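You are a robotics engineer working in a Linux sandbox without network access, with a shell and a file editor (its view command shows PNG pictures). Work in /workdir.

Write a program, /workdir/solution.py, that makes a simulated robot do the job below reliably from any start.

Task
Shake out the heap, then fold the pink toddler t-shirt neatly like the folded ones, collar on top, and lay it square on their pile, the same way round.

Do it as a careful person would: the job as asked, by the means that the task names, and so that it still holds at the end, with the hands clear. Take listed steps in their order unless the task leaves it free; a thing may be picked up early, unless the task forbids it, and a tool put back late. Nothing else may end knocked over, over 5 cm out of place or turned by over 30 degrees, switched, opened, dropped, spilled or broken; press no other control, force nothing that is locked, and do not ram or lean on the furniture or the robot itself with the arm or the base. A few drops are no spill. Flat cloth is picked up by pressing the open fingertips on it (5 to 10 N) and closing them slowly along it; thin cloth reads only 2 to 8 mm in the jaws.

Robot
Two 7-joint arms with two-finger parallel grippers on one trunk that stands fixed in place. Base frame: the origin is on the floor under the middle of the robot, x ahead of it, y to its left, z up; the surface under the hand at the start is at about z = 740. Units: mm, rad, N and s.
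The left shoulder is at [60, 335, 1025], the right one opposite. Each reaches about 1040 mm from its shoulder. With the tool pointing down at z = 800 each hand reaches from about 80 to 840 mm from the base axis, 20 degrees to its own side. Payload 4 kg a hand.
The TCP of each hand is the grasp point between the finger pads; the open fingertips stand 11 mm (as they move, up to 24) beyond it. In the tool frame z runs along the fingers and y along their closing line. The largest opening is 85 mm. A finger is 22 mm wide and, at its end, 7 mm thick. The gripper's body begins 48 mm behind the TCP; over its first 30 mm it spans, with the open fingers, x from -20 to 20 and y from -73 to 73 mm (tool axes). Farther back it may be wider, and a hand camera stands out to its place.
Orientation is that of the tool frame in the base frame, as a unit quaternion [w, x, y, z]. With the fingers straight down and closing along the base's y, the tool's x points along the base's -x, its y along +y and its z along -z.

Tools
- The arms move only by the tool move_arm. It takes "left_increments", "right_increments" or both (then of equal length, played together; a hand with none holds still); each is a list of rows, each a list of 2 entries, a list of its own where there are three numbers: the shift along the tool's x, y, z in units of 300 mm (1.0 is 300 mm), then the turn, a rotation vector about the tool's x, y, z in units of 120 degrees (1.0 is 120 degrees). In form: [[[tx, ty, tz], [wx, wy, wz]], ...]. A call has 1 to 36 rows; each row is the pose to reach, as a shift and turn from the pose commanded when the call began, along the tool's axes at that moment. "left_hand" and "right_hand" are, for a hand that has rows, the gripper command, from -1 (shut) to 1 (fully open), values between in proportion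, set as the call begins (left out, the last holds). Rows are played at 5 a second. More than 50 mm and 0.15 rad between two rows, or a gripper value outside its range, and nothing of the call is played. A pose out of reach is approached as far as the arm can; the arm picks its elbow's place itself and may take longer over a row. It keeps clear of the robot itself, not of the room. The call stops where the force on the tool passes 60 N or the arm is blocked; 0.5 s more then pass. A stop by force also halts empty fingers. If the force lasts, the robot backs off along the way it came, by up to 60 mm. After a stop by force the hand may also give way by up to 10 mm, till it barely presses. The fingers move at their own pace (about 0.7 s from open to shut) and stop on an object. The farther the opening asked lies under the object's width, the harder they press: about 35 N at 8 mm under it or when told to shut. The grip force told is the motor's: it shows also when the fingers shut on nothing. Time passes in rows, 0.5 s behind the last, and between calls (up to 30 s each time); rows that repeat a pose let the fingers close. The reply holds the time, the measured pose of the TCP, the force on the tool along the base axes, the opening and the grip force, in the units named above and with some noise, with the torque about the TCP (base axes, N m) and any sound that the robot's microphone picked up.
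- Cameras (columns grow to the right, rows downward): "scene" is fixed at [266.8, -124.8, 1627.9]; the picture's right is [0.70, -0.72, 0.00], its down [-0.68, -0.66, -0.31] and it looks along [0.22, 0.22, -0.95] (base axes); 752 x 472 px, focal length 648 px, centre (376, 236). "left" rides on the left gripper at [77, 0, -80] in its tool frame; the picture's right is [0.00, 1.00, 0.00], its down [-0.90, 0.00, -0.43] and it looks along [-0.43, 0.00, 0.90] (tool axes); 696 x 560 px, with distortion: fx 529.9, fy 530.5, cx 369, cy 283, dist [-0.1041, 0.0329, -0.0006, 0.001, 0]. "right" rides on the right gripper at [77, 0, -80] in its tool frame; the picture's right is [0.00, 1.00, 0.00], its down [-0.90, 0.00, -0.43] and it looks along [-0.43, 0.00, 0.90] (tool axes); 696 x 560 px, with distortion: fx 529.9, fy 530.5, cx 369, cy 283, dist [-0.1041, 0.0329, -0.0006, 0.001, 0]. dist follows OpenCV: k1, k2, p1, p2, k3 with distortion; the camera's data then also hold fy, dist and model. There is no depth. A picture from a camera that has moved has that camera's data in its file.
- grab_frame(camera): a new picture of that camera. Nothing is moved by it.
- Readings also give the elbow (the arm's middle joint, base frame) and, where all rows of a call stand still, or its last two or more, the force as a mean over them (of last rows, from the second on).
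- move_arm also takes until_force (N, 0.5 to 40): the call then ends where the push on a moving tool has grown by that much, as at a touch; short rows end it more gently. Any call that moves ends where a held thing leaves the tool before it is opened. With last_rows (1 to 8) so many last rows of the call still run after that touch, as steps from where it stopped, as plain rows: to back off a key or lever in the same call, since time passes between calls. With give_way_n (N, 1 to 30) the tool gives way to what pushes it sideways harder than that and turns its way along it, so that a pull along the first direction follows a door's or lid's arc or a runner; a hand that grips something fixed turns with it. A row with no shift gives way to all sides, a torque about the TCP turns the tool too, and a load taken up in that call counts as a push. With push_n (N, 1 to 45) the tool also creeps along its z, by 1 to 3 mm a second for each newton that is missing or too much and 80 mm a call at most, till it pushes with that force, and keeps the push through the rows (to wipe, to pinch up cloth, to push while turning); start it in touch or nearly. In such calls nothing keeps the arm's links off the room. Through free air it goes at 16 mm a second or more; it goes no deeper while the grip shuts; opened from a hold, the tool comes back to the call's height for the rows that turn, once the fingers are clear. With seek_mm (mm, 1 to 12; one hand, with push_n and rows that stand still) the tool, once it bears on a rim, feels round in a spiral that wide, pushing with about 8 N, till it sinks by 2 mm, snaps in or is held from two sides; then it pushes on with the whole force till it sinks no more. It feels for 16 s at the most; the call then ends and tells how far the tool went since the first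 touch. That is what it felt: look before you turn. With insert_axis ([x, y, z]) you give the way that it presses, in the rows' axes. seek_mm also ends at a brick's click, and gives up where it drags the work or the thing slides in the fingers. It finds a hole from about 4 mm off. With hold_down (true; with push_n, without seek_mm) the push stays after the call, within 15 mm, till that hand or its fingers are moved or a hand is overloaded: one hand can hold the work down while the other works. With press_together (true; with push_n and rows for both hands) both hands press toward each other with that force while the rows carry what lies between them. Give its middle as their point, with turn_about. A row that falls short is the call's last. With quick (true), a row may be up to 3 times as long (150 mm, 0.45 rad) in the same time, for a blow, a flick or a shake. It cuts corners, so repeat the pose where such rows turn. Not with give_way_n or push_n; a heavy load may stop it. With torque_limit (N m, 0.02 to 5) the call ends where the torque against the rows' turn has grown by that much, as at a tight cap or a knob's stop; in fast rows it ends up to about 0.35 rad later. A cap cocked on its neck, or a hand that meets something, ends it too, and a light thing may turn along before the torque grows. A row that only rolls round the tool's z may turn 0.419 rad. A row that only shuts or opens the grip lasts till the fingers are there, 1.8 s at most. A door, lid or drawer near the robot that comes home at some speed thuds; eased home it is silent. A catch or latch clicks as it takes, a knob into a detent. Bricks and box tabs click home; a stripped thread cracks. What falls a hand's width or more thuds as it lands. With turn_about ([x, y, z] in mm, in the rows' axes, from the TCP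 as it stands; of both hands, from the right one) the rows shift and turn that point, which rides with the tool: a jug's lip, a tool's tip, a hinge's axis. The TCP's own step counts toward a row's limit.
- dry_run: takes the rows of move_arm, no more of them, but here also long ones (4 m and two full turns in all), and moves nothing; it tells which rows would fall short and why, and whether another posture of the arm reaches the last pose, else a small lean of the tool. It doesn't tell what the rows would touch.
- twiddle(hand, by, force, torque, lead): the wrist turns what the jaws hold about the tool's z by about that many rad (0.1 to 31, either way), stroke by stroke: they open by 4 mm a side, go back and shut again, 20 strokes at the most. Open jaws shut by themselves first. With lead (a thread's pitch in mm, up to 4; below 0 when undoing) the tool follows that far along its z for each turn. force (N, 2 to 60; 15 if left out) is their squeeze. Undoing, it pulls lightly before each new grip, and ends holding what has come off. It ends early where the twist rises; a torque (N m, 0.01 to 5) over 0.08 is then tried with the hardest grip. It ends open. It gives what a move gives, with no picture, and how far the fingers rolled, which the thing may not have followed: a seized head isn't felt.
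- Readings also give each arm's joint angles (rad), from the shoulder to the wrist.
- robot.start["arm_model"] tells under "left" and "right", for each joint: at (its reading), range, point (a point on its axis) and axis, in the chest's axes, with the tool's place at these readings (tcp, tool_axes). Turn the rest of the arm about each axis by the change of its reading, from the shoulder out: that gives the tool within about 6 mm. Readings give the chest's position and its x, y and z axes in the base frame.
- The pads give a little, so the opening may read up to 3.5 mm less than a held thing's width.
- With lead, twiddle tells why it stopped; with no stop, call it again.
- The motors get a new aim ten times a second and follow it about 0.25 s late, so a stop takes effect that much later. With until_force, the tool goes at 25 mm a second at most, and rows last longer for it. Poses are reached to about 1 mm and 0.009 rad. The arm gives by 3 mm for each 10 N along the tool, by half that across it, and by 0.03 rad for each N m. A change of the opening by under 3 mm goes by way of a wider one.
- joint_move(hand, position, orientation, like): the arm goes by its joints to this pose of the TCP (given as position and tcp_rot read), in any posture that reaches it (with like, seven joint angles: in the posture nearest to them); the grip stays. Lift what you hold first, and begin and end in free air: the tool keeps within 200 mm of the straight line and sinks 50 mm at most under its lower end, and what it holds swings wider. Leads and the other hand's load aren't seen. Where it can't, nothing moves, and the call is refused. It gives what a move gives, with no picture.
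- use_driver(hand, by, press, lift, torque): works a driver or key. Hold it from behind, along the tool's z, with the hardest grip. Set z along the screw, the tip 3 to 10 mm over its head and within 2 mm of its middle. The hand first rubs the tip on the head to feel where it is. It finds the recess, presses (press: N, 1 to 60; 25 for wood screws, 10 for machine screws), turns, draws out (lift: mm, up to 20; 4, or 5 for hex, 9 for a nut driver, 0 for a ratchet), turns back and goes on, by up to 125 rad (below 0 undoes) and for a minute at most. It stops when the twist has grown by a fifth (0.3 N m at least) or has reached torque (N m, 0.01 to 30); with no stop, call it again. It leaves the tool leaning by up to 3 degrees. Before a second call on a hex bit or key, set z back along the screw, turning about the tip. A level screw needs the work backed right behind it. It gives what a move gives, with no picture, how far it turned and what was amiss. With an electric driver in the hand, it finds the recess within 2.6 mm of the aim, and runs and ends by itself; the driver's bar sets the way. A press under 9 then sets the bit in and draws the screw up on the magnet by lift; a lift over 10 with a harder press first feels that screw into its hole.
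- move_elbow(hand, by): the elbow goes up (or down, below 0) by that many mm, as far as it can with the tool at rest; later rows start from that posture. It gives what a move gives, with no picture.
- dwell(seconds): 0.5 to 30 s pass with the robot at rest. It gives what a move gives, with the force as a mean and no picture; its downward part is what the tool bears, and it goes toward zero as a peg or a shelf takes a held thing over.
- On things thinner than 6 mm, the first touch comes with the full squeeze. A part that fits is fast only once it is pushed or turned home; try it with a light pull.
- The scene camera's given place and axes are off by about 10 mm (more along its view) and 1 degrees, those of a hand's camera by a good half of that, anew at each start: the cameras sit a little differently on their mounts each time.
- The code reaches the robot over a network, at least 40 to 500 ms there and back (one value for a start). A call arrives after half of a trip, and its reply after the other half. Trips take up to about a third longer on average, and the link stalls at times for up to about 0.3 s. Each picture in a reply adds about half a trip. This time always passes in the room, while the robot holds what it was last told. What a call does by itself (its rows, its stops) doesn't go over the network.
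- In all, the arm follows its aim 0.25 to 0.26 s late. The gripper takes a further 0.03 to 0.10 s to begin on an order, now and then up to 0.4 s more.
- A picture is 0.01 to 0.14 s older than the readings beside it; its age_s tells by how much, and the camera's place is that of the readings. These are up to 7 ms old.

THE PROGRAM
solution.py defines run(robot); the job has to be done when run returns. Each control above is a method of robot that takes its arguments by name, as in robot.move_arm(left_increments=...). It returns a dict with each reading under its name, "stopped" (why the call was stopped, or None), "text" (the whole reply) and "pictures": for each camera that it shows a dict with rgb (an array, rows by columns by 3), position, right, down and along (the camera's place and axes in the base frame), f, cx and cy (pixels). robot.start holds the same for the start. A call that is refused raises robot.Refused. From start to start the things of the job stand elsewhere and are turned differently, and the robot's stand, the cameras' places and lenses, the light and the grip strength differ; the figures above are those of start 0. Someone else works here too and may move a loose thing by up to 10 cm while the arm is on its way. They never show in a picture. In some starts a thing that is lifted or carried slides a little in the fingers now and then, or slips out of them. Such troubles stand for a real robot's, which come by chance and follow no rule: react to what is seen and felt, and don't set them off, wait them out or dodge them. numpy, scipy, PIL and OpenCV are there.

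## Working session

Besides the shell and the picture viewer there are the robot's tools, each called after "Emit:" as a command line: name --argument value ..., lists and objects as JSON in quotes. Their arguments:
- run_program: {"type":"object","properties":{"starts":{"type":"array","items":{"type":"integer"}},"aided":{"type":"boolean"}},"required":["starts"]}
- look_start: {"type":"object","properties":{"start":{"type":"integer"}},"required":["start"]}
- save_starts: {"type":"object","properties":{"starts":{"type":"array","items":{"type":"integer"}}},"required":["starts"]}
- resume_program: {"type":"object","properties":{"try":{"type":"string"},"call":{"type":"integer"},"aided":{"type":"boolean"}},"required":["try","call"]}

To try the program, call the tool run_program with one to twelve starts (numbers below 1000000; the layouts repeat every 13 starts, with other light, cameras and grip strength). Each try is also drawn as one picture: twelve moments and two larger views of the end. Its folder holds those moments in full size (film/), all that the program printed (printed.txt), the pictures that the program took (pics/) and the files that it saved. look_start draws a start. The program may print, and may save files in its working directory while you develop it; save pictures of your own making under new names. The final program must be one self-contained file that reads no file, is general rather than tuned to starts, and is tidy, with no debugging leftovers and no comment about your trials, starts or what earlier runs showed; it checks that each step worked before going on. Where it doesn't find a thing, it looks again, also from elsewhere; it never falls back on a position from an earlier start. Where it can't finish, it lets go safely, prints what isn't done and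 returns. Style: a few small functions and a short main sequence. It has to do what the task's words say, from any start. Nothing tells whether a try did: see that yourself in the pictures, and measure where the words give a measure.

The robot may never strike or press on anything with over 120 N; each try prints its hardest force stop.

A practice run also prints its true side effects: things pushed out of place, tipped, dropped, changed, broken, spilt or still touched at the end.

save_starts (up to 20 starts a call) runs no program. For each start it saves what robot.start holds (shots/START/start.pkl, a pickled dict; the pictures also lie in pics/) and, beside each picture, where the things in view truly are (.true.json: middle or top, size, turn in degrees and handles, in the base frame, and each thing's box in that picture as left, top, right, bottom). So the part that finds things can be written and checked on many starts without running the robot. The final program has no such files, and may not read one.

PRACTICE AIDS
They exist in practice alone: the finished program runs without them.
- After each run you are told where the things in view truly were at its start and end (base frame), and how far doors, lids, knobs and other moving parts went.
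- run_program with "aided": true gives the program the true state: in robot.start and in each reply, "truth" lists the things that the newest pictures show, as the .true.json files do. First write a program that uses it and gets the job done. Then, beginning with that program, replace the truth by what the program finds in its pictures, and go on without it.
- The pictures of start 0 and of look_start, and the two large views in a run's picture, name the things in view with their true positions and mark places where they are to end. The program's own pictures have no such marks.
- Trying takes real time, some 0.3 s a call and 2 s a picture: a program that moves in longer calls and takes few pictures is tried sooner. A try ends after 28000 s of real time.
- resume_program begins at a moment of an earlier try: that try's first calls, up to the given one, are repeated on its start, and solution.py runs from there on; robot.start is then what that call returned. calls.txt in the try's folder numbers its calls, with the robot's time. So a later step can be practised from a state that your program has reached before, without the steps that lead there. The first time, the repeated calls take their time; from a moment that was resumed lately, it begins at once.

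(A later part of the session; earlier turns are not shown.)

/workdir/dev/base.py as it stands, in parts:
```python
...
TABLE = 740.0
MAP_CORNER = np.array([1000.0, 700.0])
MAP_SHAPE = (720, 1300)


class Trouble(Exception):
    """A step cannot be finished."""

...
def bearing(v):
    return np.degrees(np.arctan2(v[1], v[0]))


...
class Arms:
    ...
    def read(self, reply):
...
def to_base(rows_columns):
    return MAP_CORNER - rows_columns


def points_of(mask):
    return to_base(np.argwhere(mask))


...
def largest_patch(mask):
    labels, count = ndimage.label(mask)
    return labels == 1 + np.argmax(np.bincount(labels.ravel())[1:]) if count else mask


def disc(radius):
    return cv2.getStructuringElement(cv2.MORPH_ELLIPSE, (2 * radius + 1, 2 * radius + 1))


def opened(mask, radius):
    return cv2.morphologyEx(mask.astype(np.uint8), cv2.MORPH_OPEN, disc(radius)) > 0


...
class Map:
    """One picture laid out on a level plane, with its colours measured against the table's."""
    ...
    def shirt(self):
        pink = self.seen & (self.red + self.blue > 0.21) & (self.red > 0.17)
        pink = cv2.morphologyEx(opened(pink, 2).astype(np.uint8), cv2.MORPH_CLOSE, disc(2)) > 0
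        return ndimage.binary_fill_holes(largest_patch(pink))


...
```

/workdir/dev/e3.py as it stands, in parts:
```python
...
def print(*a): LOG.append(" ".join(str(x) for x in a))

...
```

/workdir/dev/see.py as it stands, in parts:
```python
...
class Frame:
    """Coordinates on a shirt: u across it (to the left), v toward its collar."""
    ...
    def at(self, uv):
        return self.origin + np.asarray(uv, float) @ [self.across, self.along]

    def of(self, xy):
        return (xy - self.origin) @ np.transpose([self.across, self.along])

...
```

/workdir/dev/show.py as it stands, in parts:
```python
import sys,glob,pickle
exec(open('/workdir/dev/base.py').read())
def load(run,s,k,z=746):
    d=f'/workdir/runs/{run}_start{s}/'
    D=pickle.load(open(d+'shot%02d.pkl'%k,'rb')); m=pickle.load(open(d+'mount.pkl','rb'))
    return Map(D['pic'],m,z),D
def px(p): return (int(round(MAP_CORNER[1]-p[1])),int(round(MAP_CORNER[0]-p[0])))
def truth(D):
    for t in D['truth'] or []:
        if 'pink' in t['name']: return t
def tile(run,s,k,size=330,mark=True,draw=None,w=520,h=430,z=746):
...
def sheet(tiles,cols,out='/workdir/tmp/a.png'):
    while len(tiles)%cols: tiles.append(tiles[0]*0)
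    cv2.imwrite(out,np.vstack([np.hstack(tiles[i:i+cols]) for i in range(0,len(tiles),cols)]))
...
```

Emit:
run_program --starts '[0,1,2,3,4,5,6,7,8,9,10,11]' --aided true

```text
start 0: the program ran to its end; ended at 286 s after 132 calls; force stops 0; side effects: none; picture: runs/007_start0/film.png
truly, at the start (base frame, mm): pink toddler t-shirt middle [502.0, -29.0, 759.0], its own corners (two of the hem, then the upper outer ends) [[484.0, -30.0, 741.0], [522.0, 65.0, 749.0], [499.0, 11.0, 750.0], [483.0, -128.0, 741.0]], the middle of its top edge [607.0, 26.0, 742.0], 32% lying open; folded toddler t-shirt middle [628.0, 321.0, 776.0], turned -103.0 degrees; folded toddler t-shirt middle [637.0, 315.0, 756.0], turned -106.0 degrees; shirt board middle [635.0, 325.0, 743.0], turned -104.0 degrees
truly, at the end (base frame, mm): pink toddler t-shirt middle [638.0, -46.0, 764.0], its own corners (two of the hem, then the upper outer ends) [[728.0, -80.0, 742.0], [701.0, -111.0, 746.0], [660.0, 7.0, 769.0], [614.0, -68.0, 748.0]], the middle of its top edge [692.0, -90.0, 742.0], 19% lying open

start 1: the program ran to its end; ended at 282 s after 144 calls; force stops 0; side effects: tee is still touched; picture: runs/007_start1/film.png
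truly, at the start (base frame, mm): pink toddler t-shirt middle [514.0, -7.0, 761.0], its own corners (two of the hem, then the upper outer ends) [[596.0, -28.0, 743.0], [587.0, 50.0, 743.0], [515.0, 74.0, 741.0], [511.0, -87.0, 741.0]], the middle of its top edge [487.0, 37.0, 741.0], 25% lying open; folded toddler t-shirt middle [625.0, 374.0, 776.0], turned -65.0 degrees
truly, at the end (base frame, mm): pink toddler t-shirt middle [499.0, -53.0, 746.0], its own corners (two of the hem, then the upper outer ends) [[652.0, 66.0, 742.0], [641.0, -162.0, 744.0], [446.0, -260.0, 761.0], [439.0, 147.0, 759.0]], the middle of its top edge [495.0, -56.0, 746.0], 67% lying open; folded toddler t-shirt middle [625.0, 374.0, 776.0], turned -65.0 degrees; shirt board middle [627.0, 381.0, 743.0], turned -67.0 degrees; folded toddler t-shirt middle [630.0, 387.0, 756.0], turned -68.0 degrees

start 2: the program ran to its end; ended at 256 s after 116 calls; force stops 0; side effects: none; picture: runs/007_start2/film.png
truly, at the start (base frame, mm): pink toddler t-shirt middle [527.0, -32.0, 761.0], its own corners (two of the hem, then the upper outer ends) [[443.0, -15.0, 743.0], [456.0, -92.0, 743.0], [529.0, -113.0, 741.0], [527.0, 48.0, 741.0]], the middle of its top edge [555.0, -76.0, 741.0], 25% lying open; folded toddler t-shirt middle [627.0, 361.0, 776.0], turned -57.0 degrees; folded toddler t-shirt middle [631.0, 369.0, 756.0], turned -60.0 degrees; shirt board middle [629.0, 368.0, 743.0], turned -59.0 degrees
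truly, at the end (base frame, mm): pink toddler t-shirt middle [633.0, -79.0, 754.0], its own corners (two of the hem, then the upper outer ends) [[729.0, -46.0, 754.0], [699.0, -113.0, 760.0], [626.0, -37.0, 756.0], [636.0, -108.0, 757.0]], the middle of its top edge [706.0, -73.0, 742.0], 25% lying open

start 3: the program ran to its end; ended at 195 s after 100 calls; force stops 0; side effects: none; picture: runs/007_start3/film.png
truly, at the start (base frame, mm): pink toddler t-shirt middle [500.0, -21.0, 759.0], its own corners (two of the hem, then the upper outer ends) [[483.0, -15.0, 741.0], [554.0, 57.0, 749.0], [513.0, 17.0, 750.0], [445.0, -105.0, 741.0]], the middle of its top edge [618.0, -11.0, 742.0], 32% lying open; folded toddler t-shirt middle [537.0, 327.0, 776.0], turned -62.0 degrees; folded toddler t-shirt middle [541.0, 337.0, 756.0], turned -64.0 degrees; shirt board middle [539.0, 334.0, 743.0], turned -63.0 degrees
truly, at the end (base frame, mm): pink toddler t-shirt middle [643.0, -62.0, 760.0], its own corners (two of the hem, then the upper outer ends) [[738.0, -96.0, 762.0], [740.0, -22.0, 753.0], [636.0, -20.0, 747.0], [631.0, -53.0, 759.0]], the middle of its top edge [709.0, -80.0, 742.0], 19% lying open

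start 4: the program ran to its end; ended at 207 s after 99 calls; force stops 0; side effects: none; picture: runs/007_start4/film.png
truly, at the start (base frame, mm): pink toddler t-shirt middle [518.0, -34.0, 761.0], its own corners (two of the hem, then the upper outer ends) [[461.0, 29.0, 743.0], [426.0, -41.0, 743.0], [472.0, -101.0, 741.0], [565.0, 31.0, 741.0]], the middle of its top edge [516.0, -86.0, 741.0], 25% lying open; folded toddler t-shirt middle [651.0, 356.0, 776.0], turned -103.0 degrees; folded toddler t-shirt middle [659.0, 350.0, 756.0], turned -105.0 degrees; shirt board middle [657.0, 360.0, 743.0], turned -104.0 degrees
truly, at the end (base frame, mm): pink toddler t-shirt middle [645.0, -68.0, 756.0], its own corners (two of the hem, then the upper outer ends) [[747.0, -66.0, 745.0], [722.0, -76.0, 743.0], [602.0, -43.0, 753.0], [624.0, -94.0, 751.0]], the middle of its top edge [667.0, -65.0, 742.0], 26% lying open

start 5: the program ran to its end; ended at 260 s after 127 calls; force stops 0; side effects: none; picture: runs/007_start5/film.png
truly, at the start (base frame, mm): pink toddler t-shirt middle [530.0, -29.0, 761.0], its own corners (two of the hem, then the upper outer ends) [[445.0, -37.0, 743.0], [479.0, -107.0, 743.0], [555.0, -107.0, 741.0], [507.0, 47.0, 741.0]], the middle of its top edge [570.0, -63.0, 741.0], 24% lying open; folded toddler t-shirt middle [552.0, 305.0, 776.0], turned -70.0 degrees; folded toddler t-shirt middle [559.0, 317.0, 756.0], turned -72.0 degrees; shirt board middle [555.0, 311.0, 743.0], turned -71.0 degrees
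truly, at the end (base frame, mm): pink toddler t-shirt middle [630.0, -67.0, 758.0], its own corners (two of the hem, then the upper outer ends) [[706.0, -71.0, 745.0], [730.0, -89.0, 747.0], [608.0, -29.0, 761.0], [591.0, -110.0, 754.0]], the middle of its top edge [676.0, -50.0, 742.0], 22% lying open

start 6: the program ran to its end; ended at 208 s after 88 calls; force stops 0; side effects: none; picture: runs/007_start6/film.png
truly, at the start (base frame, mm): pink toddler t-shirt middle [528.0, -38.0, 759.0], its own corners (two of the hem, then the upper outer ends) [[528.0, -57.0, 741.0], [436.0, -12.0, 749.0], [488.0, -38.0, 750.0], [625.0, -64.0, 741.0]], the middle of its top edge [480.0, 70.0, 742.0], 32% lying open; folded toddler t-shirt middle [660.0, 306.0, 776.0], turned -70.0 degrees; folded toddler t-shirt middle [666.0, 318.0, 756.0], turned -73.0 degrees; shirt board middle [663.0, 313.0, 743.0], turned -71.0 degrees
truly, at the end (base frame, mm): pink toddler t-shirt middle [642.0, -65.0, 764.0], its own corners (two of the hem, then the upper outer ends) [[720.0, -81.0, 741.0], [754.0, -35.0, 751.0], [623.0, -77.0, 747.0], [644.0, -51.0, 769.0]], the middle of its top edge [699.0, -61.0, 742.0], 19% lying open

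start 7: the program ran to its end; ended at 211 s after 108 calls; force stops 0; side effects: none; picture: runs/007_start7/film.png
truly, at the start (base frame, mm): pink toddler t-shirt middle [533.0, -14.0, 761.0], its own corners (two of the hem, then the upper outer ends) [[507.0, -95.0, 743.0], [584.0, -91.0, 743.0], [614.0, -21.0, 741.0], [453.0, -5.0, 741.0]], the middle of its top edge [579.0, 9.0, 741.0], 24% lying open; folded toddler t-shirt middle [598.0, 450.0, 776.0], turned -61.0 degrees; folded toddler t-shirt middle [602.0, 460.0, 756.0], turned -63.0 degrees; shirt board middle [600.0, 457.0, 743.0], turned -62.0 degrees
truly, at the end (base frame, mm): pink toddler t-shirt middle [645.0, -69.0, 756.0], its own corners (two of the hem, then the upper outer ends) [[751.0, -70.0, 742.0], [743.0, -110.0, 758.0], [625.0, -90.0, 748.0], [605.0, -38.0, 757.0]], the middle of its top edge [678.0, -24.0, 742.0], 27% lying open

start 8: the program ran to its end; ended at 199 s after 103 calls; force stops 0; side effects: none; picture: runs/007_start8/film.png
truly, at the start (base frame, mm): pink toddler t-shirt middle [540.0, -17.0, 759.0], its own corners (two of the hem, then the upper outer ends) [[558.0, -22.0, 741.0], [491.0, -99.0, 749.0], [529.0, -56.0, 750.0], [590.0, 70.0, 741.0]], the middle of its top edge [423.0, -35.0, 742.0], 32% lying open; folded toddler t-shirt middle [522.0, 421.0, 776.0], turned -86.0 degrees; folded toddler t-shirt middle [532.0, 427.0, 756.0], turned -89.0 degrees
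truly, at the end (base frame, mm): pink toddler t-shirt middle [575.0, -78.0, 748.0], its own corners (two of the hem, then the upper outer ends) [[395.0, -133.0, 753.0], [439.0, 40.0, 752.0], [642.0, -128.0, 749.0], [645.0, -80.0, 758.0]], the middle of its top edge [730.0, -64.0, 742.0], 57% lying open

start 9: the program ran to its end; ended at 322 s after 145 calls; force stops 0; side effects: none; picture: runs/007_start9/film.png
truly, at the start (base frame, mm): pink toddler t-shirt middle [506.0, -22.0, 761.0], its own corners (two of the hem, then the upper outer ends) [[552.0, 50.0, 743.0], [476.0, 66.0, 743.0], [430.0, 5.0, 741.0], [581.0, -51.0, 741.0]], the middle of its top edge [455.0, -33.0, 741.0], 25% lying open; folded toddler t-shirt middle [524.0, 349.0, 776.0], turned -69.0 degrees; folded toddler t-shirt middle [531.0, 361.0, 756.0], turned -71.0 degrees; shirt board middle [528.0, 356.0, 743.0], turned -70.0 degrees
truly, at the end (base frame, mm): pink toddler t-shirt middle [628.0, -54.0, 760.0], its own corners (two of the hem, then the upper outer ends) [[708.0, -14.0, 742.0], [707.0, -105.0, 760.0], [642.0, -16.0, 769.0], [581.0, -8.0, 771.0]], the middle of its top edge [713.0, -94.0, 742.0], 20% lying open

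start 10: the program ran to its end; ended at 329 s after 145 calls; force stops 0; side effects: tee is still touched; picture: runs/007_start10/film.png
truly, at the start (base frame, mm): pink toddler t-shirt middle [500.0, -22.0, 759.0], its own corners (two of the hem, then the upper outer ends) [[483.0, -16.0, 741.0], [552.0, 59.0, 749.0], [512.0, 17.0, 750.0], [447.0, -108.0, 741.0]], the middle of its top edge [618.0, -8.0, 742.0], 32% lying open; folded toddler t-shirt middle [544.0, 453.0, 776.0], turned -84.0 degrees; folded toddler t-shirt middle [554.0, 460.0, 756.0], turned -86.0 degrees; shirt board middle [549.0, 458.0, 743.0], turned -85.0 degrees
truly, at the end (base frame, mm): pink toddler t-shirt middle [504.0, -41.0, 747.0], its own corners (two of the hem, then the upper outer ends) [[445.0, 148.0, 747.0], [577.0, -40.0, 742.0], [452.0, -246.0, 744.0], [655.0, 67.0, 747.0]], the middle of its top edge [586.0, -139.0, 742.0], 60% lying open; folded toddler t-shirt middle [544.0, 453.0, 776.0], turned -84.0 degrees; shirt board middle [549.0, 458.0, 743.0], turned -85.0 degrees; folded toddler t-shirt middle [554.0, 460.0, 756.0], turned -86.0 degrees

start 11: the program ran to its end; ended at 320 s after 139 calls; force stops 0; side effects: tee is still touched; picture: runs/007_start11/film.png
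truly, at the start (base frame, mm): pink toddler t-shirt middle [510.0, -29.0, 761.0], its own corners (two of the hem, then the upper outer ends) [[507.0, 56.0, 743.0], [435.0, 25.0, 743.0], [431.0, -51.0, 741.0], [588.0, -11.0, 741.0]], the middle of its top edge [474.0, -67.0, 741.0], 25% lying open; folded toddler t-shirt middle [570.0, 342.0, 776.0], turned -63.0 degrees; folded toddler t-shirt middle [575.0, 353.0, 756.0], turned -66.0 degrees; shirt board middle [572.0, 349.0, 743.0], turned -64.0 degrees
truly, at the end (base frame, mm): pink toddler t-shirt middle [541.0, -67.0, 746.0], its own corners (two of the hem, then the upper outer ends) [[445.0, -171.0, 747.0], [442.0, 30.0, 757.0], [618.0, 127.0, 750.0], [617.0, -257.0, 741.0]], the middle of its top edge [694.0, -68.0, 743.0], 79% lying open; folded toddler t-shirt middle [570.0, 342.0, 776.0], turned -63.0 degrees; shirt board middle [572.0, 349.0, 743.0], turned -64.0 degrees; folded toddler t-shirt middle [575.0, 353.0, 756.0], turned -66.0 degrees
```

```bash
cd /workdir; for s in 0 1 2 3 4 5 6 7 8 9 10 11; do echo "$s $(grep variant runs/007_start$s/log.txt | cut -c9-) shots $(ls runs/007_start$s/shot* | wc -l) miss $(grep -c MISSED runs/007_start$s/log.txt)"; done
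cat > tmp/p.py <<'E'
import sys; sys.path.insert(0,'dev')
from show import *
T=[]
for s in (0,2,3,4,5,6,7,8,9):
    n=len(glob.glob(f'runs/007_start{s}/shot*'))
    T+=[tile('007',s,k,240,w=480,h=420) for k in range(n-3,n+1)]
sheet(T,8)
E
python3 tmp/p.py
```

```text
0 0 {'side': 'both-x', 'up': 0.85, 'open': 40, 'inset': 10} shots 13 miss 0
1 1 {'side': 'both-y', 'up': 0.85, 'open': 40, 'inset': 10} shots 11 miss 0
2 2 {'side': 'single', 'up': 0.85, 'open': 40, 'inset': 10} shots 11 miss 1
3 3 {'side': 'both-x', 'up': 0.55, 'open': 40, 'inset': 10} shots 11 miss 0
4 4 {'side': 'both-y', 'up': 0.55, 'open': 40, 'inset': 10} shots 11 miss 0
5 5 {'side': 'single', 'up': 0.55, 'open': 40, 'inset': 10} shots 11 miss 1
6 6 {'side': 'both-x', 'up': 0.85, 'open': 28, 'inset': 10} shots 10 miss 0
7 7 {'side': 'both-y', 'up': 0.85, 'open': 28, 'inset': 10} shots 11 miss 0
8 8 {'side': 'single', 'up': 0.85, 'open': 28, 'inset': 10} shots 10 miss 3
9 9 {'side': 'both-x', 'up': 0.55, 'open': 28, 'inset': 10} shots 13 miss 0
10 10 {'side': 'both-y', 'up': 0.55, 'open': 28, 'inset': 10} shots 11 miss 0
11 11 {'side': 'single', 'up': 0.55, 'open': 28, 'inset': 10} shots 11 miss 0
```

View /workdir/tmp/a.png

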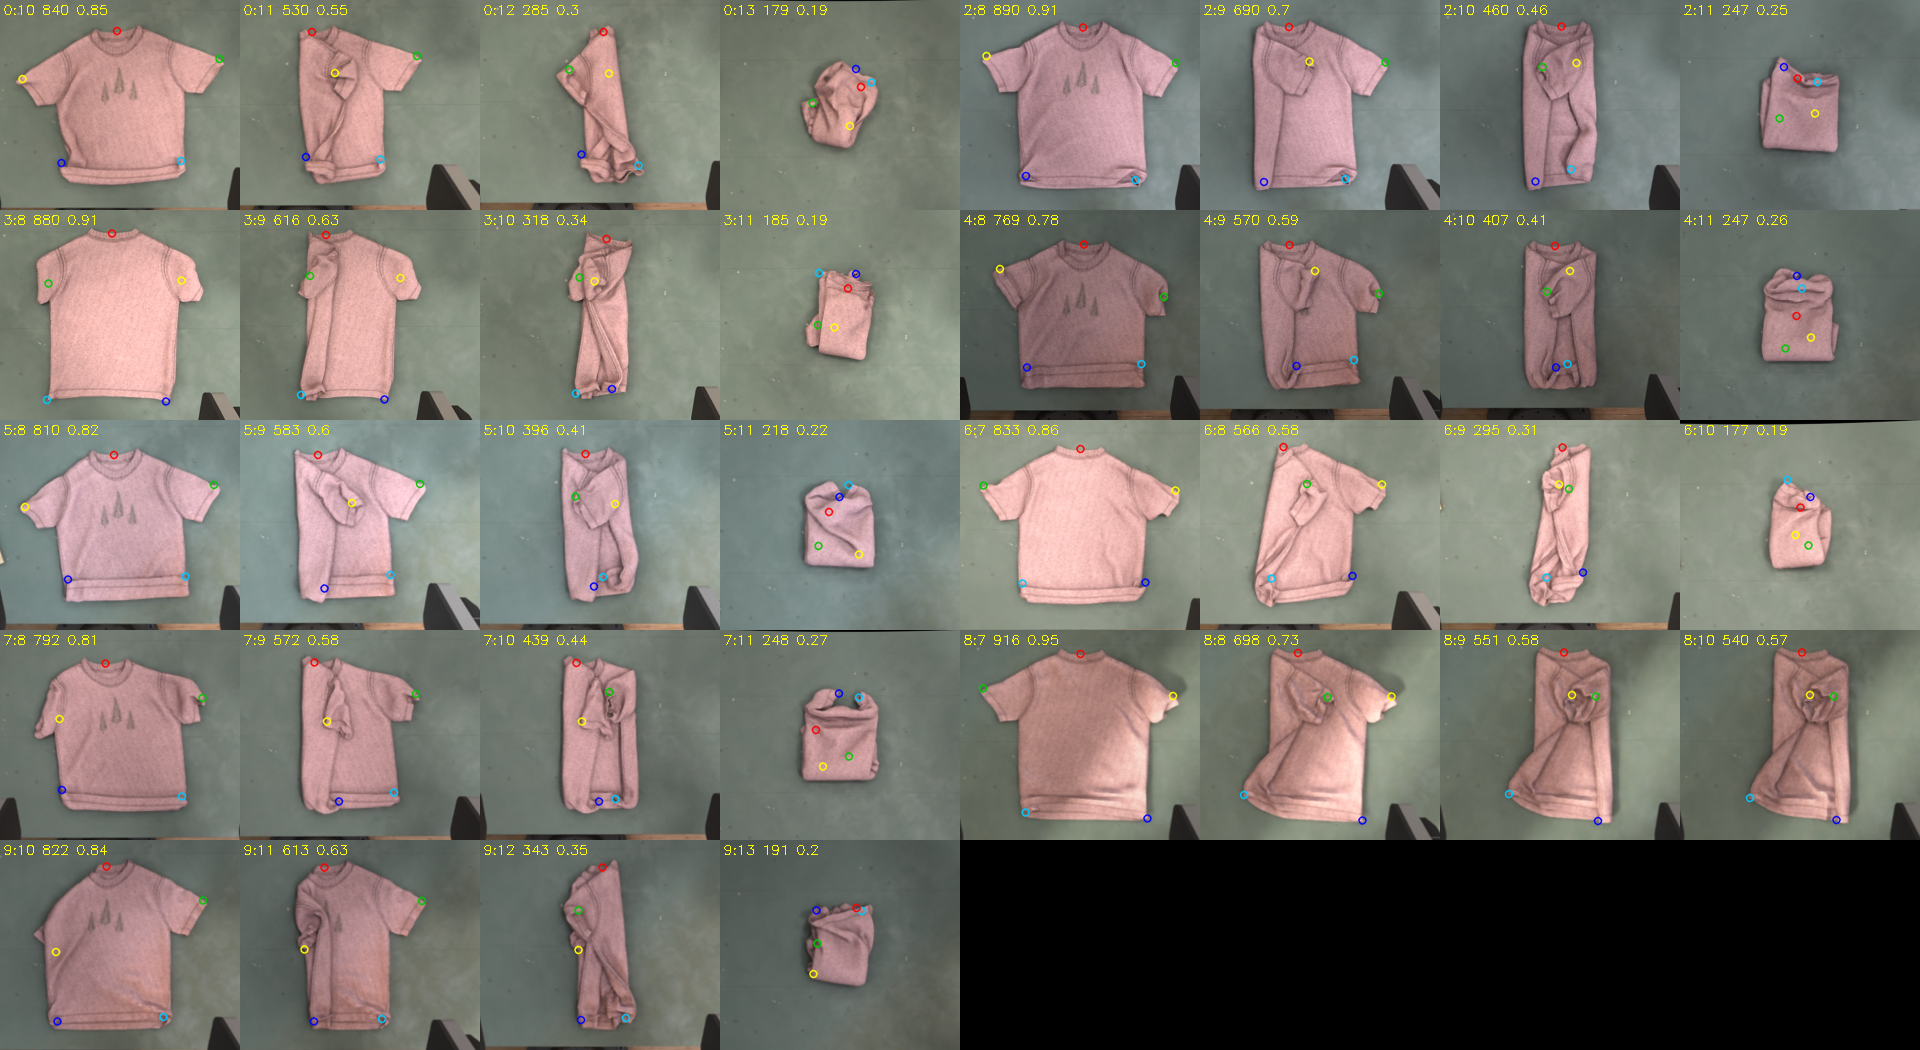

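```bash
cd /workdir && cat > tmp/p.py <<'E'
import sys; sys.path.insert(0,'dev')
from show import *
T=[]
for s in (0,1,9,10,11):
    T+=[tile('007',s,k,240,w=520,h=420) for k in range(4,12)]
sheet(T,8)
E
python3 tmp/p.py; for s in 2 5 8; do grep -B3 MISSED runs/007_start$s/log.txt | grep -v "^--" | cut -c1-150; done; grep -h "^#" runs/007_start*/log.txt | grep -o "e-\?[0-9]* [A-Za-z].*" | cut -d' ' -f2- | sed 's/[0-9.-]\+/N/g' | cut -c1-150 | sort | uniq -c | sort -rn | head
```

```text
#78 pinch<fold t=179.2 r=943 | l [426, 42, 768] F[-0.4, 0.4, 0.0] w39.9 e129 
#79 pinch<fold t=180.6 r=945 | l [426, 42, 762] F[-0.4, 0.9, 4.8] w39.9 e129 
#80 pinch<fold t=182.1 r=947 | l [426, 40, 764] F[-1.0, -1.7, 6.4] w0.0 e131 
MISSED
#85 pinch<fold t=183.1 r=972 | l [417, 43, 765] F[0.5, 0.2, 0.8] w39.7 e84 
#86 pinch<fold t=184.5 r=973 | l [417, 43, 762] F[-1.2, 1.4, 5.8] w39.7 e88 
#87 pinch<fold t=186.1 r=976 | l [418, 41, 764] F[0.1, -2.0, 6.2] w0.0 e88 
MISSED
#62 pinch<fold t=132.2 r=877 | l [423, 47, 768] F[-0.5, -0.1, 0.3] w27.9 e99 
#63 pinch<fold t=133.4 r=882 | l [424, 47, 765] F[-0.7, 1.2, 6.6] w27.9 e100 
#64 pinch<fold t=134.7 r=889 | l [424, 46, 765] F[-0.6, -0.5, 6.3] w0.0 e105 
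MISSED
#85 pinch<fold t=168.8 r=1003 | r [415, -182, 767] F[0.8, -0.6, 0.8] w28.0 e-276 
#86 pinch<fold t=170.1 r=1012 | r [416, -181, 764] F[-1.4, -1.1, 7.0] w28.0 e-278 
#87 pinch<fold t=171.3 r=1019 | r [416, -181, 764] F[0.3, -0.9, 5.4] w0.0 e-273 
MISSED
#96 pinch<fold t=187.1 r=1050 | l [407, 33, 765] F[1.2, 0.5, 0.2] w40.5 e100 | r [405, -140, 768] F[-0.3, -0.1, 0.1] w40.5 e-248 
#97 pinch<fold t=188.4 r=1059 | l [408, 31, 763] F[-1.2, 0.2, 5.2] w40.5 e98 | r [405, -140, 764] F[-0.5, 0.0, 4.7] w40.9 e-250 
#98 pinch<fold t=190.6 r=1079 | l [408, 30, 765] F[0.4, -3.2, 6.0] w0.1 e94 | r [406, -138, 766] F[0.4, 2.8, 6.1] w4.0 e-251 
MISSED
     96 t=N r=N | r [N, N, N] F[N, N, N] wN eN 
     36 stopped in row N (right hand): the force on the tool changed by as much as was asked; the commanded pose now lies on the row's line, as far along as t
     16 t=N r=N 
     13 stopped in row N (left hand): the force on the tool changed by as much as was asked; the commanded pose now lies on the row's line, as far along as th
     12 t=N r=N | l [N, N, N] F[N, N, N] wN eN 
      1 stopped in row N (right hand): the held thing left the tool; the commanded pose is now the measured one
```

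View /workdir/tmp/a.png

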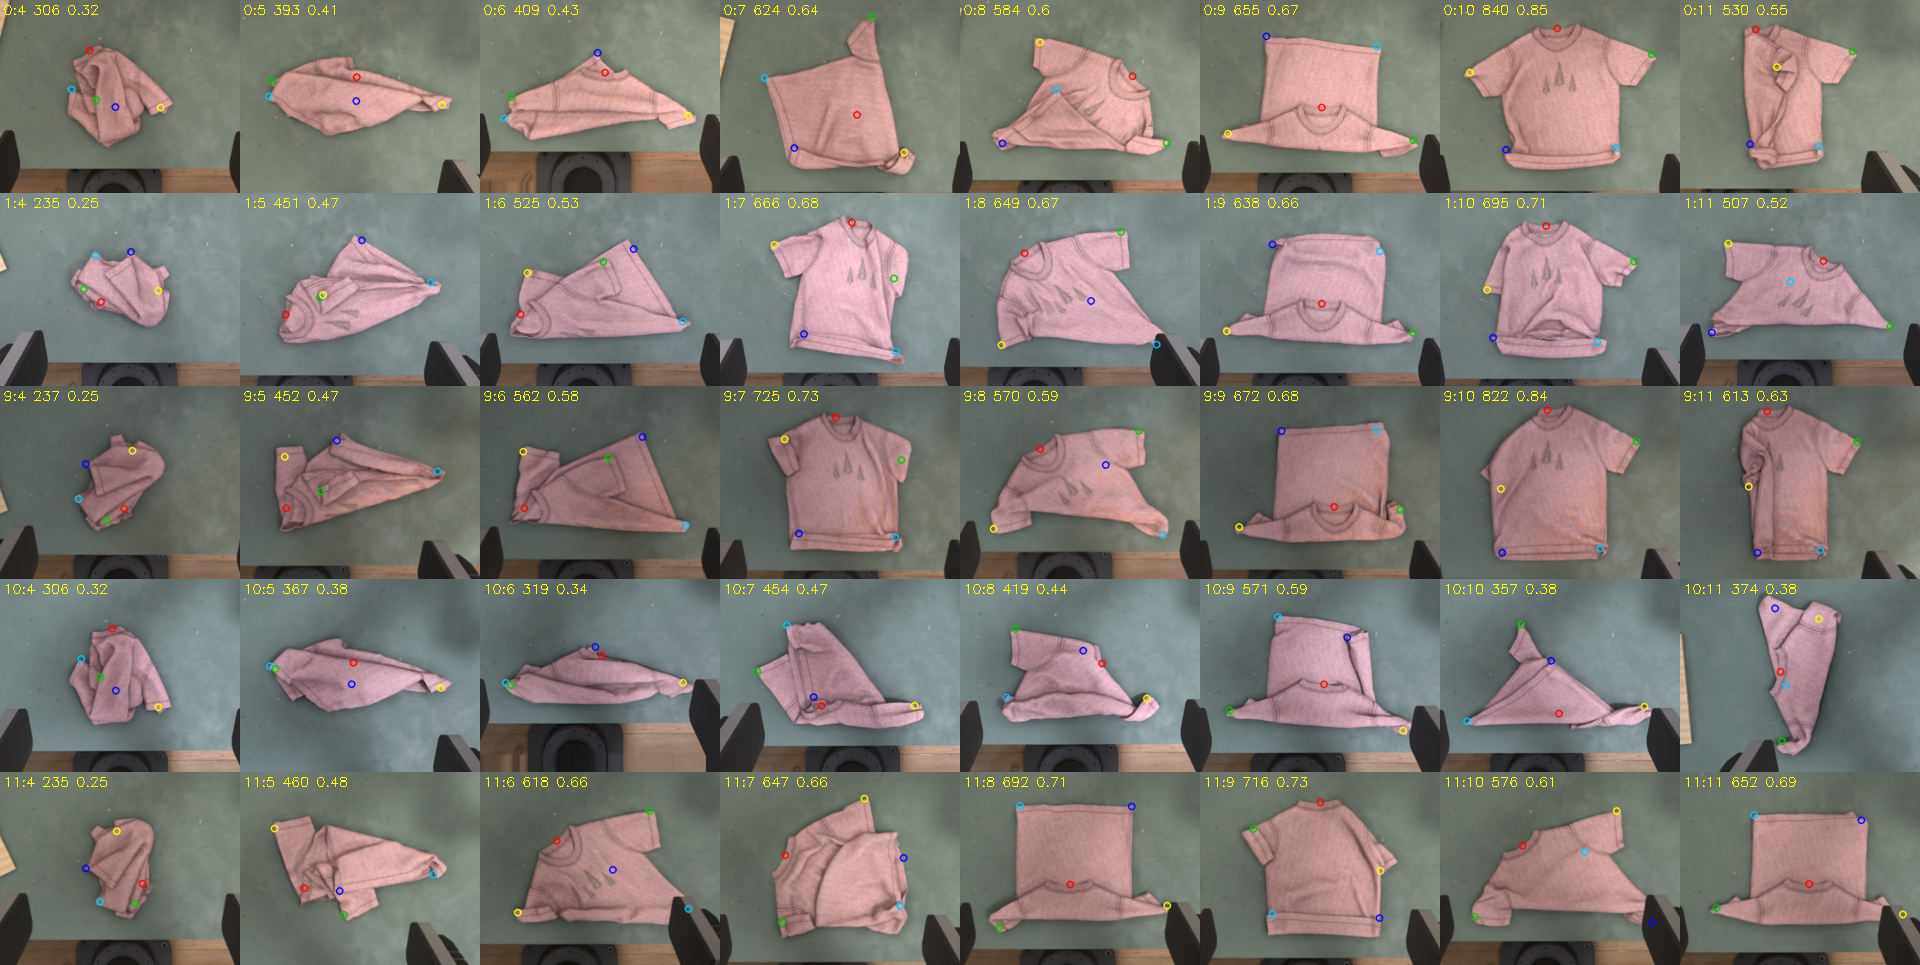

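```bash
cd /workdir && cat > tmp/p.py <<'E'
import sys; sys.path.insert(0,'dev')
from show import *
for s in (2,4,5,7,8):
    n=len(glob.glob(f'runs/007_start{s}/shot*'))
    for k in range(n-3,n+1):
        M,D=load('007',s,k,750); t=truth(D); P=points_of(M.shirt())
        e=[]
        for x in (450,520,590,690):
            r=P[P[:,0]==x,1]; e.append((int(r.max()),int(r.min())) if len(r) else None)
        print(s,k,'neck',t['neck'][:2],'x',P[:,0].min(),P[:,0].max(),e,t['top_z'])
E
python3 tmp/p.py; grep -A14 "side fold 1" runs/007_start7/log.txt | cut -c1-170; ls runs/007_start7/film | head -20
```

```text
2 8 neck [720.0, -76.0] x 398.0 731.0 [(49, -201), (52, -196), (90, -236), (39, -195)] 763.0
2 9 neck [720.0, -67.0] x 395.0 732.0 [(3, -200), (2, -194), (3, -232), (2, -195)] 769.0
2 10 neck [721.0, -84.0] x 395.0 733.0 [(-9, -149), (-7, -152), (-6, -151), (-12, -147)] 779.0
2 11 neck [706.0, -73.0] x 558.0 747.0 [None, None, (-2, -153), (-3, -156)] 782.0
4 8 neck [684.0, -68.0] x 396.0 691.0 [(59, -188), (62, -189), (96, -235), (-22, -113)] 771.0
4 9 neck [680.0, -45.0] x 392.0 689.0 [(5, -181), (10, -178), (13, -226), None] 793.0
4 10 neck [676.0, -62.0] x 390.0 685.0 [(-1, -144), (0, -140), (-1, -142), None] 793.0
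4 11 neck [667.0, -65.0] x 576.0 761.0 [None, None, (3, -139), (-1, -136)] 783.0
5 8 neck [690.0, -46.0] x 397.0 702.0 [(57, -189), (66, -186), (137, -239), (5, -113)] 764.0
5 9 neck [688.0, -42.0] x 394.0 702.0 [(-4, -189), (-4, -186), (0, -238), (4, -108)] 792.0
5 10 neck [692.0, -57.0] x 397.0 704.0 [(-19, -156), (-15, -155), (-11, -144), (-10, -126)] 791.0
5 11 neck [676.0, -50.0] x 564.0 736.0 [None, None, (-2, -141), (-3, -136)] 799.0
7 8 neck [700.0, -30.0] x 404.0 710.0 [(59, -191), (67, -185), (100, -219), (43, -113)] 769.0
7 9 neck [699.0, -17.0] x 397.0 711.0 [(8, -184), (9, -176), (8, -210), (7, -98)] 778.0
7 10 neck [694.0, -27.0] x 394.0 706.0 [(2, -151), (1, -147), (1, -145), (-2, -100)] 779.0
7 11 neck [678.0, -24.0] x 576.0 759.0 [None, None, (4, -143), (-3, -147)] 785.0
8 7 neck [729.0, -64.0] x 397.0 737.0 [(56, -195), (59, -199), (59, -204), (63, -195)] 767.0
8 8 neck [731.0, -62.0] x 395.0 739.0 [(48, -190), (9, -195), (-6, -200), (-7, -194)] 766.0
8 9 neck [730.0, -64.0] x 390.0 740.0 [(49, -161), (8, -158), (-6, -155), (-7, -157)] 776.0
8 10 neck [730.0, -64.0] x 390.0 740.0 [(41, -161), (1, -159), (-6, -155), (-8, -157)] 776.0
side fold 1 [119.59734846  17.        ] [161.15118183 161.78985993]
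pinch {'left': [581.0, 91.0, 764.0, 180.0, 0.0, 0.0], 'right': [436.0, 50.0, 764.0, -180.0, 0.0, 0.0]} 12
#77 pinch<fold t=154.3 r=904 | l [581, 99, 855] F[-0.9, -0.3, 1.0] w28.4 e137 | r [436, 49, 859] F[0.0, 0.8, 0.1] w27.9 e-200 
#78 pinch<fold t=155.6 r=904 
#79 pinch<fold t=157.0 r=909 | l [580, 92, 768] F[-0.4, 0.4, 0.9] w28.4 e121 | r [437, 52, 768] F[-0.2, 0.9, 5.5] w28.7 e-171 
#80 pinch<fold t=158.2 r=918 | l [580, 92, 768] F[-0.2, 0.8, 5.0] w28.4 e121 | r [436, 52, 767] F[0.6, -1.1, 5.2] w28.7 e-168 
#81 pinch<fold t=160.0 r=938 | l [580, 91, 768] F[0.8, -0.9, 6.9] w3.5 e122 | r [437, 52, 768] F[0.6, 0.7, 6.0] w3.3 e-167 
#82 carry<fold t=163.6 r=973 | l [579, -72, 773] F[-1.0, 0.0, 0.8] w3.4 e117 | r [434, -46, 774] F[0.4, -0.1, 2.6] w3.3 e-330 
#83 let_go<fold t=164.8 r=985 | l [580, -72, 774] F[-0.8, -0.4, 2.8] w30.3 e119 | r [434, -46, 774] F[0.0, 1.2, 1.3] w30.0 e-328 
#84 withdraw<look t=166.5 r=998 | l [581, -12, 904] F[-0.4, -0.7, 0.6] w30.3 e170 | r [436, -105, 906] F[0.1, 0.8, 0.3] w30.3 e-410 
#85 look<run t=168.5 r=1001 | l [520, -52, 1238] F[0.6, 0.2, -0.3] w85.3 e132 | r [499, -482, 998] F[0.2, -0.4, -0.7] w85.3 e-512 
#86 snap<look<run shot09 (0.58, [[421.0, -66.0, 763.0], [439.0, -176.0, 754.0], [636.0, -220.0, 744.0], [581.0, -42.0, 765.0]], [699.0, -17.0, 742.0], 778.0)
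side fold -1 [109.46490005  17.        ] [140.64933913 212.13081942]
pinch {'left': [435.0, -179.0, 764.0, 180.0, 0.0, 0.0], 'right': [630.0, -211.0, 764.0, -180.0, 0.0, 0.0]} 53
#87 pinch<fold t=171.1 r=1005 | l [430, -175, 860] F[0.7, -0.9, -0.1] w27.5 e25 | r [625, -213, 860] F[0.0, 0.1, 0.5] w28.3 e-390 
00_0s.png
01_19s.png
02_31s.png
03_48s.png
04_61s.png
05_84s.png
06_98s.png
07_119s.png
08_132s.png
09_158s.png
10_181s.png
11_211s.png
```

View /workdir/runs/007_start2/film.png

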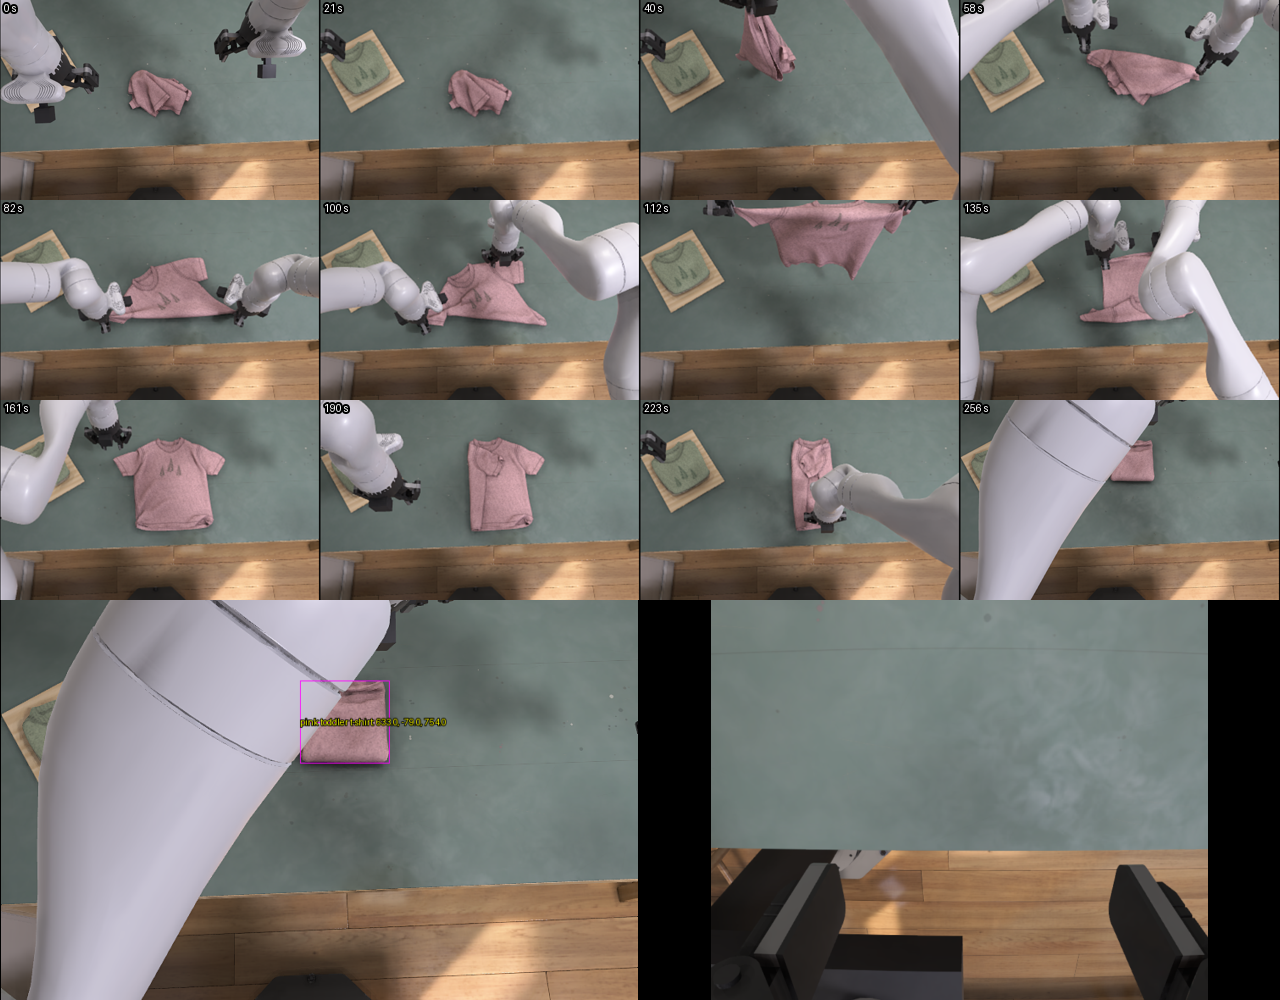

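```bash
cd /workdir && cat >> dev/see.py <<'E'


def reach_of(uv, axis, sign, middle, width=9):
    """How far the points extend along one axis, within a band round a place on the other."""
    band = uv[np.abs(uv[:, 1 - axis] - middle) < width, axis]
    if len(band) == 0:
        raise Trouble("the cloth is not where it should be")
    return sign * np.max(sign * band)


def print_area(view, mask):
    """The area of the green print that shows on the pink cloth."""
    inside = cv2.erode(mask.astype(np.uint8), disc(12)) > 0
    tint = view.red + view.blue
    around = cv2.GaussianBlur(tint * inside, (0, 0), 25) / (cv2.GaussianBlur(inside.astype(np.float32), (0, 0), 25) + 1e-6)
    return int(opened(inside & (tint < around - 0.1), 2).sum())


def wood(view):
    return opened(view.seen & (view.red - view.blue > 0.25) & (view.red > 0.11), 2) & ON_TABLE


def find_board(view):
    """Middle, long axis and size of the wooden board, or None."""
    pieces = largest_patch(cv2.dilate(wood(view).astype(np.uint8), disc(12)) > 0) & wood(view)
    if pieces.sum() < 3000:
        return None
    corners = cv2.boxPoints(cv2.minAreaRect(points_of(pieces).astype(np.float32)))
    short, long = sorted([corners[1] - corners[0], corners[2] - corners[1]], key=np.linalg.norm)
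    return Frame(corners.mean(axis=0), long), np.array([np.linalg.norm(short), np.linalg.norm(long)])


def find_pile(picture, mount):
    """The frame at the middle of the folded shirts, pointing to their collar, or None."""
    board = find_board(Map(picture, mount, TABLE + 5))
    if board is None or np.abs(board[1] - BOARD_SIZE).max() > 15:
        return None
    view = Map(picture, mount, PILE_TOP - 10)
    on_board = np.all(np.abs(board[0].of(to_base(np.dstack(np.indices(MAP_SHAPE))))) < BOARD_SIZE / 2 - 10, axis=2)
    uv = board[0].of(points_of(largest_patch(opened(on_board & ~wood(view), 6))))
    low, high = np.percentile(uv, [0.5, 99.5], axis=0)
    uv -= (low + high) / 2
    notch = [sum(sign * (reach_of(uv, 1, sign, u) - reach_of(uv, 1, sign, 0, 4)) for u in (-42, 42)) for sign in (1, -1)]
    log("pile", np.round(board[1]), np.round(high - low), np.round(notch))
    return Frame(board[0].at((low + high) / 2), board[0].along * np.sign(notch[0] - notch[1]))
E
python3 - <<'E'
s=open('/workdir/dev/base.py').read()
s=s.replace('MAP_SHAPE = (720, 1300)\n','MAP_SHAPE = (720, 1300)\nON_TABLE = (MAP_CORNER[0] - np.arange(MAP_SHAPE[0]) > 375)[:, None]\nBOARD_SIZE = np.array([200.0, 240.0])\nPILE_TOP = TABLE + 45\n')
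open('/workdir/dev/base.py','w').write(s)
E
cat > tmp/p.py <<'E'
import sys; sys.path.insert(0,'dev')
from show import *
exec(open('dev/see.py').read()); 
def log(*a): print(*a,end=' ')
for s,k in [(0,10),(2,8),(4,8),(5,8),(7,8),(9,10),(1,7),(1,10),(9,7),(3,8),(6,7),(8,7),(11,9),(8,8),(3,9),(3,7),(10,9)]:
    M,D=load('007',s,k); print(s,k,print_area(M,M.shirt()),end=' | ')
print()
for s in range(12):
    M,D=load('007',s,2); m=pickle.load(open(f'runs/007_start{s}/mount.pkl','rb'))
    t=[t for t in D['truth'] if 'folded' in t['name']]; t=max(t,key=lambda t:t['centre'][2])
    f=find_pile(D['pic'],m)
    print(s, f and (np.round(f.of(np.array(t['centre'][:2]))),round(bearing(f.along)-t['yaw']-90,1)))
E
python3 tmp/p.py
```

```text
0 10 0 | 2 8 0 | 4 8 0 | 5 8 0 | 7 8 0 | 9 10 0 | 1 7 0 | 1 10 0 | 9 7 0 | 3 8 0 | 6 7 0 | 8 7 0 | 11 9 0 | 8 8 74 | 3 9 0 | 3 7 0 | 10 9 0 | 
pile [201. 241.] [154. 164.] [13. -3.] 0 (array([0., 5.]), np.float64(-1.3))
pile [200. 241.] [154. 163.] [13. -3.] 1 (array([-1.,  1.]), np.float64(-1.7))
pile [201. 241.] [154. 163.] [13. -4.] 2 (array([-2.,  4.]), np.float64(-1.5))
pile [200. 240.] [154. 164.] [11. -3.] 3 (array([2., 2.]), np.float64(-1.0))
pile [200. 241.] [153. 163.] [14. -4.] 4 (array([1., 4.]), np.float64(-0.8))
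pile [201. 241.] [155. 165.] [12. -3.] 5 (array([2., 4.]), np.float64(-0.8))
pile [200. 239.] [160. 179.] [13. 13.] 6 (array([-1., 12.]), np.float64(-1.1))
pile [201. 241.] [152. 163.] [14. -3.] 7 (array([-1.,  5.]), np.float64(-0.8))
pile [203. 241.] [152. 164.] [10. -3.] 8 (array([0., 2.]), np.float64(-1.4))
pile [201. 242.] [153. 164.] [12. -2.] 9 (array([ 0., -0.]), np.float64(-1.0))
pile [201. 241.] [168. 180.] [12. 16.] 10 (array([  8., -13.]), np.float64(-180.9))
pile [201. 241.] [153. 164.] [12. -2.] 11 (array([-3.,  3.]), np.float64(-1.1))
```

```bash
cd /workdir && cat > tmp/p.py <<'E'
import sys; sys.path.insert(0,'dev')
from show import *
exec(open('dev/see.py').read()); 
def g(a,lo,hi): return cv2.cvtColor(np.clip((a-lo)/(hi-lo)*255,0,255).astype('u1'),cv2.COLOR_GRAY2BGR)
T=[]
for s in (6,10,8):
    M,D=load('007',s,2,775)
    t=[t for t in D['truth'] if 'folded' in t['name']]; t=max(t,key=lambda t:t['centre'][2])
    for im in (M.rgb[:,:,::-1].copy(),g(M.red-M.blue,0,.5),g(M.red,-.1,.3),g(M.grey,3.5,5.6)): T.append(cv2.getRectSubPix(im,(300,300),px(t['centre'])))
for s,k in [(0,10),(4,8),(8,8)]:
    M,D=load('007',s,k)
    for im in (M.rgb[:,:,::-1].copy(),g(M.red+M.blue,0,.5),g(M.red,0,.5),g(M.grey,3.5,5.6)): T.append(cv2.getRectSubPix(im,(300,300),px((600,-70))))
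sheet(T[:12:]+T[12:],6)
E
python3 tmp/p.py
```

```text
(no output)
```

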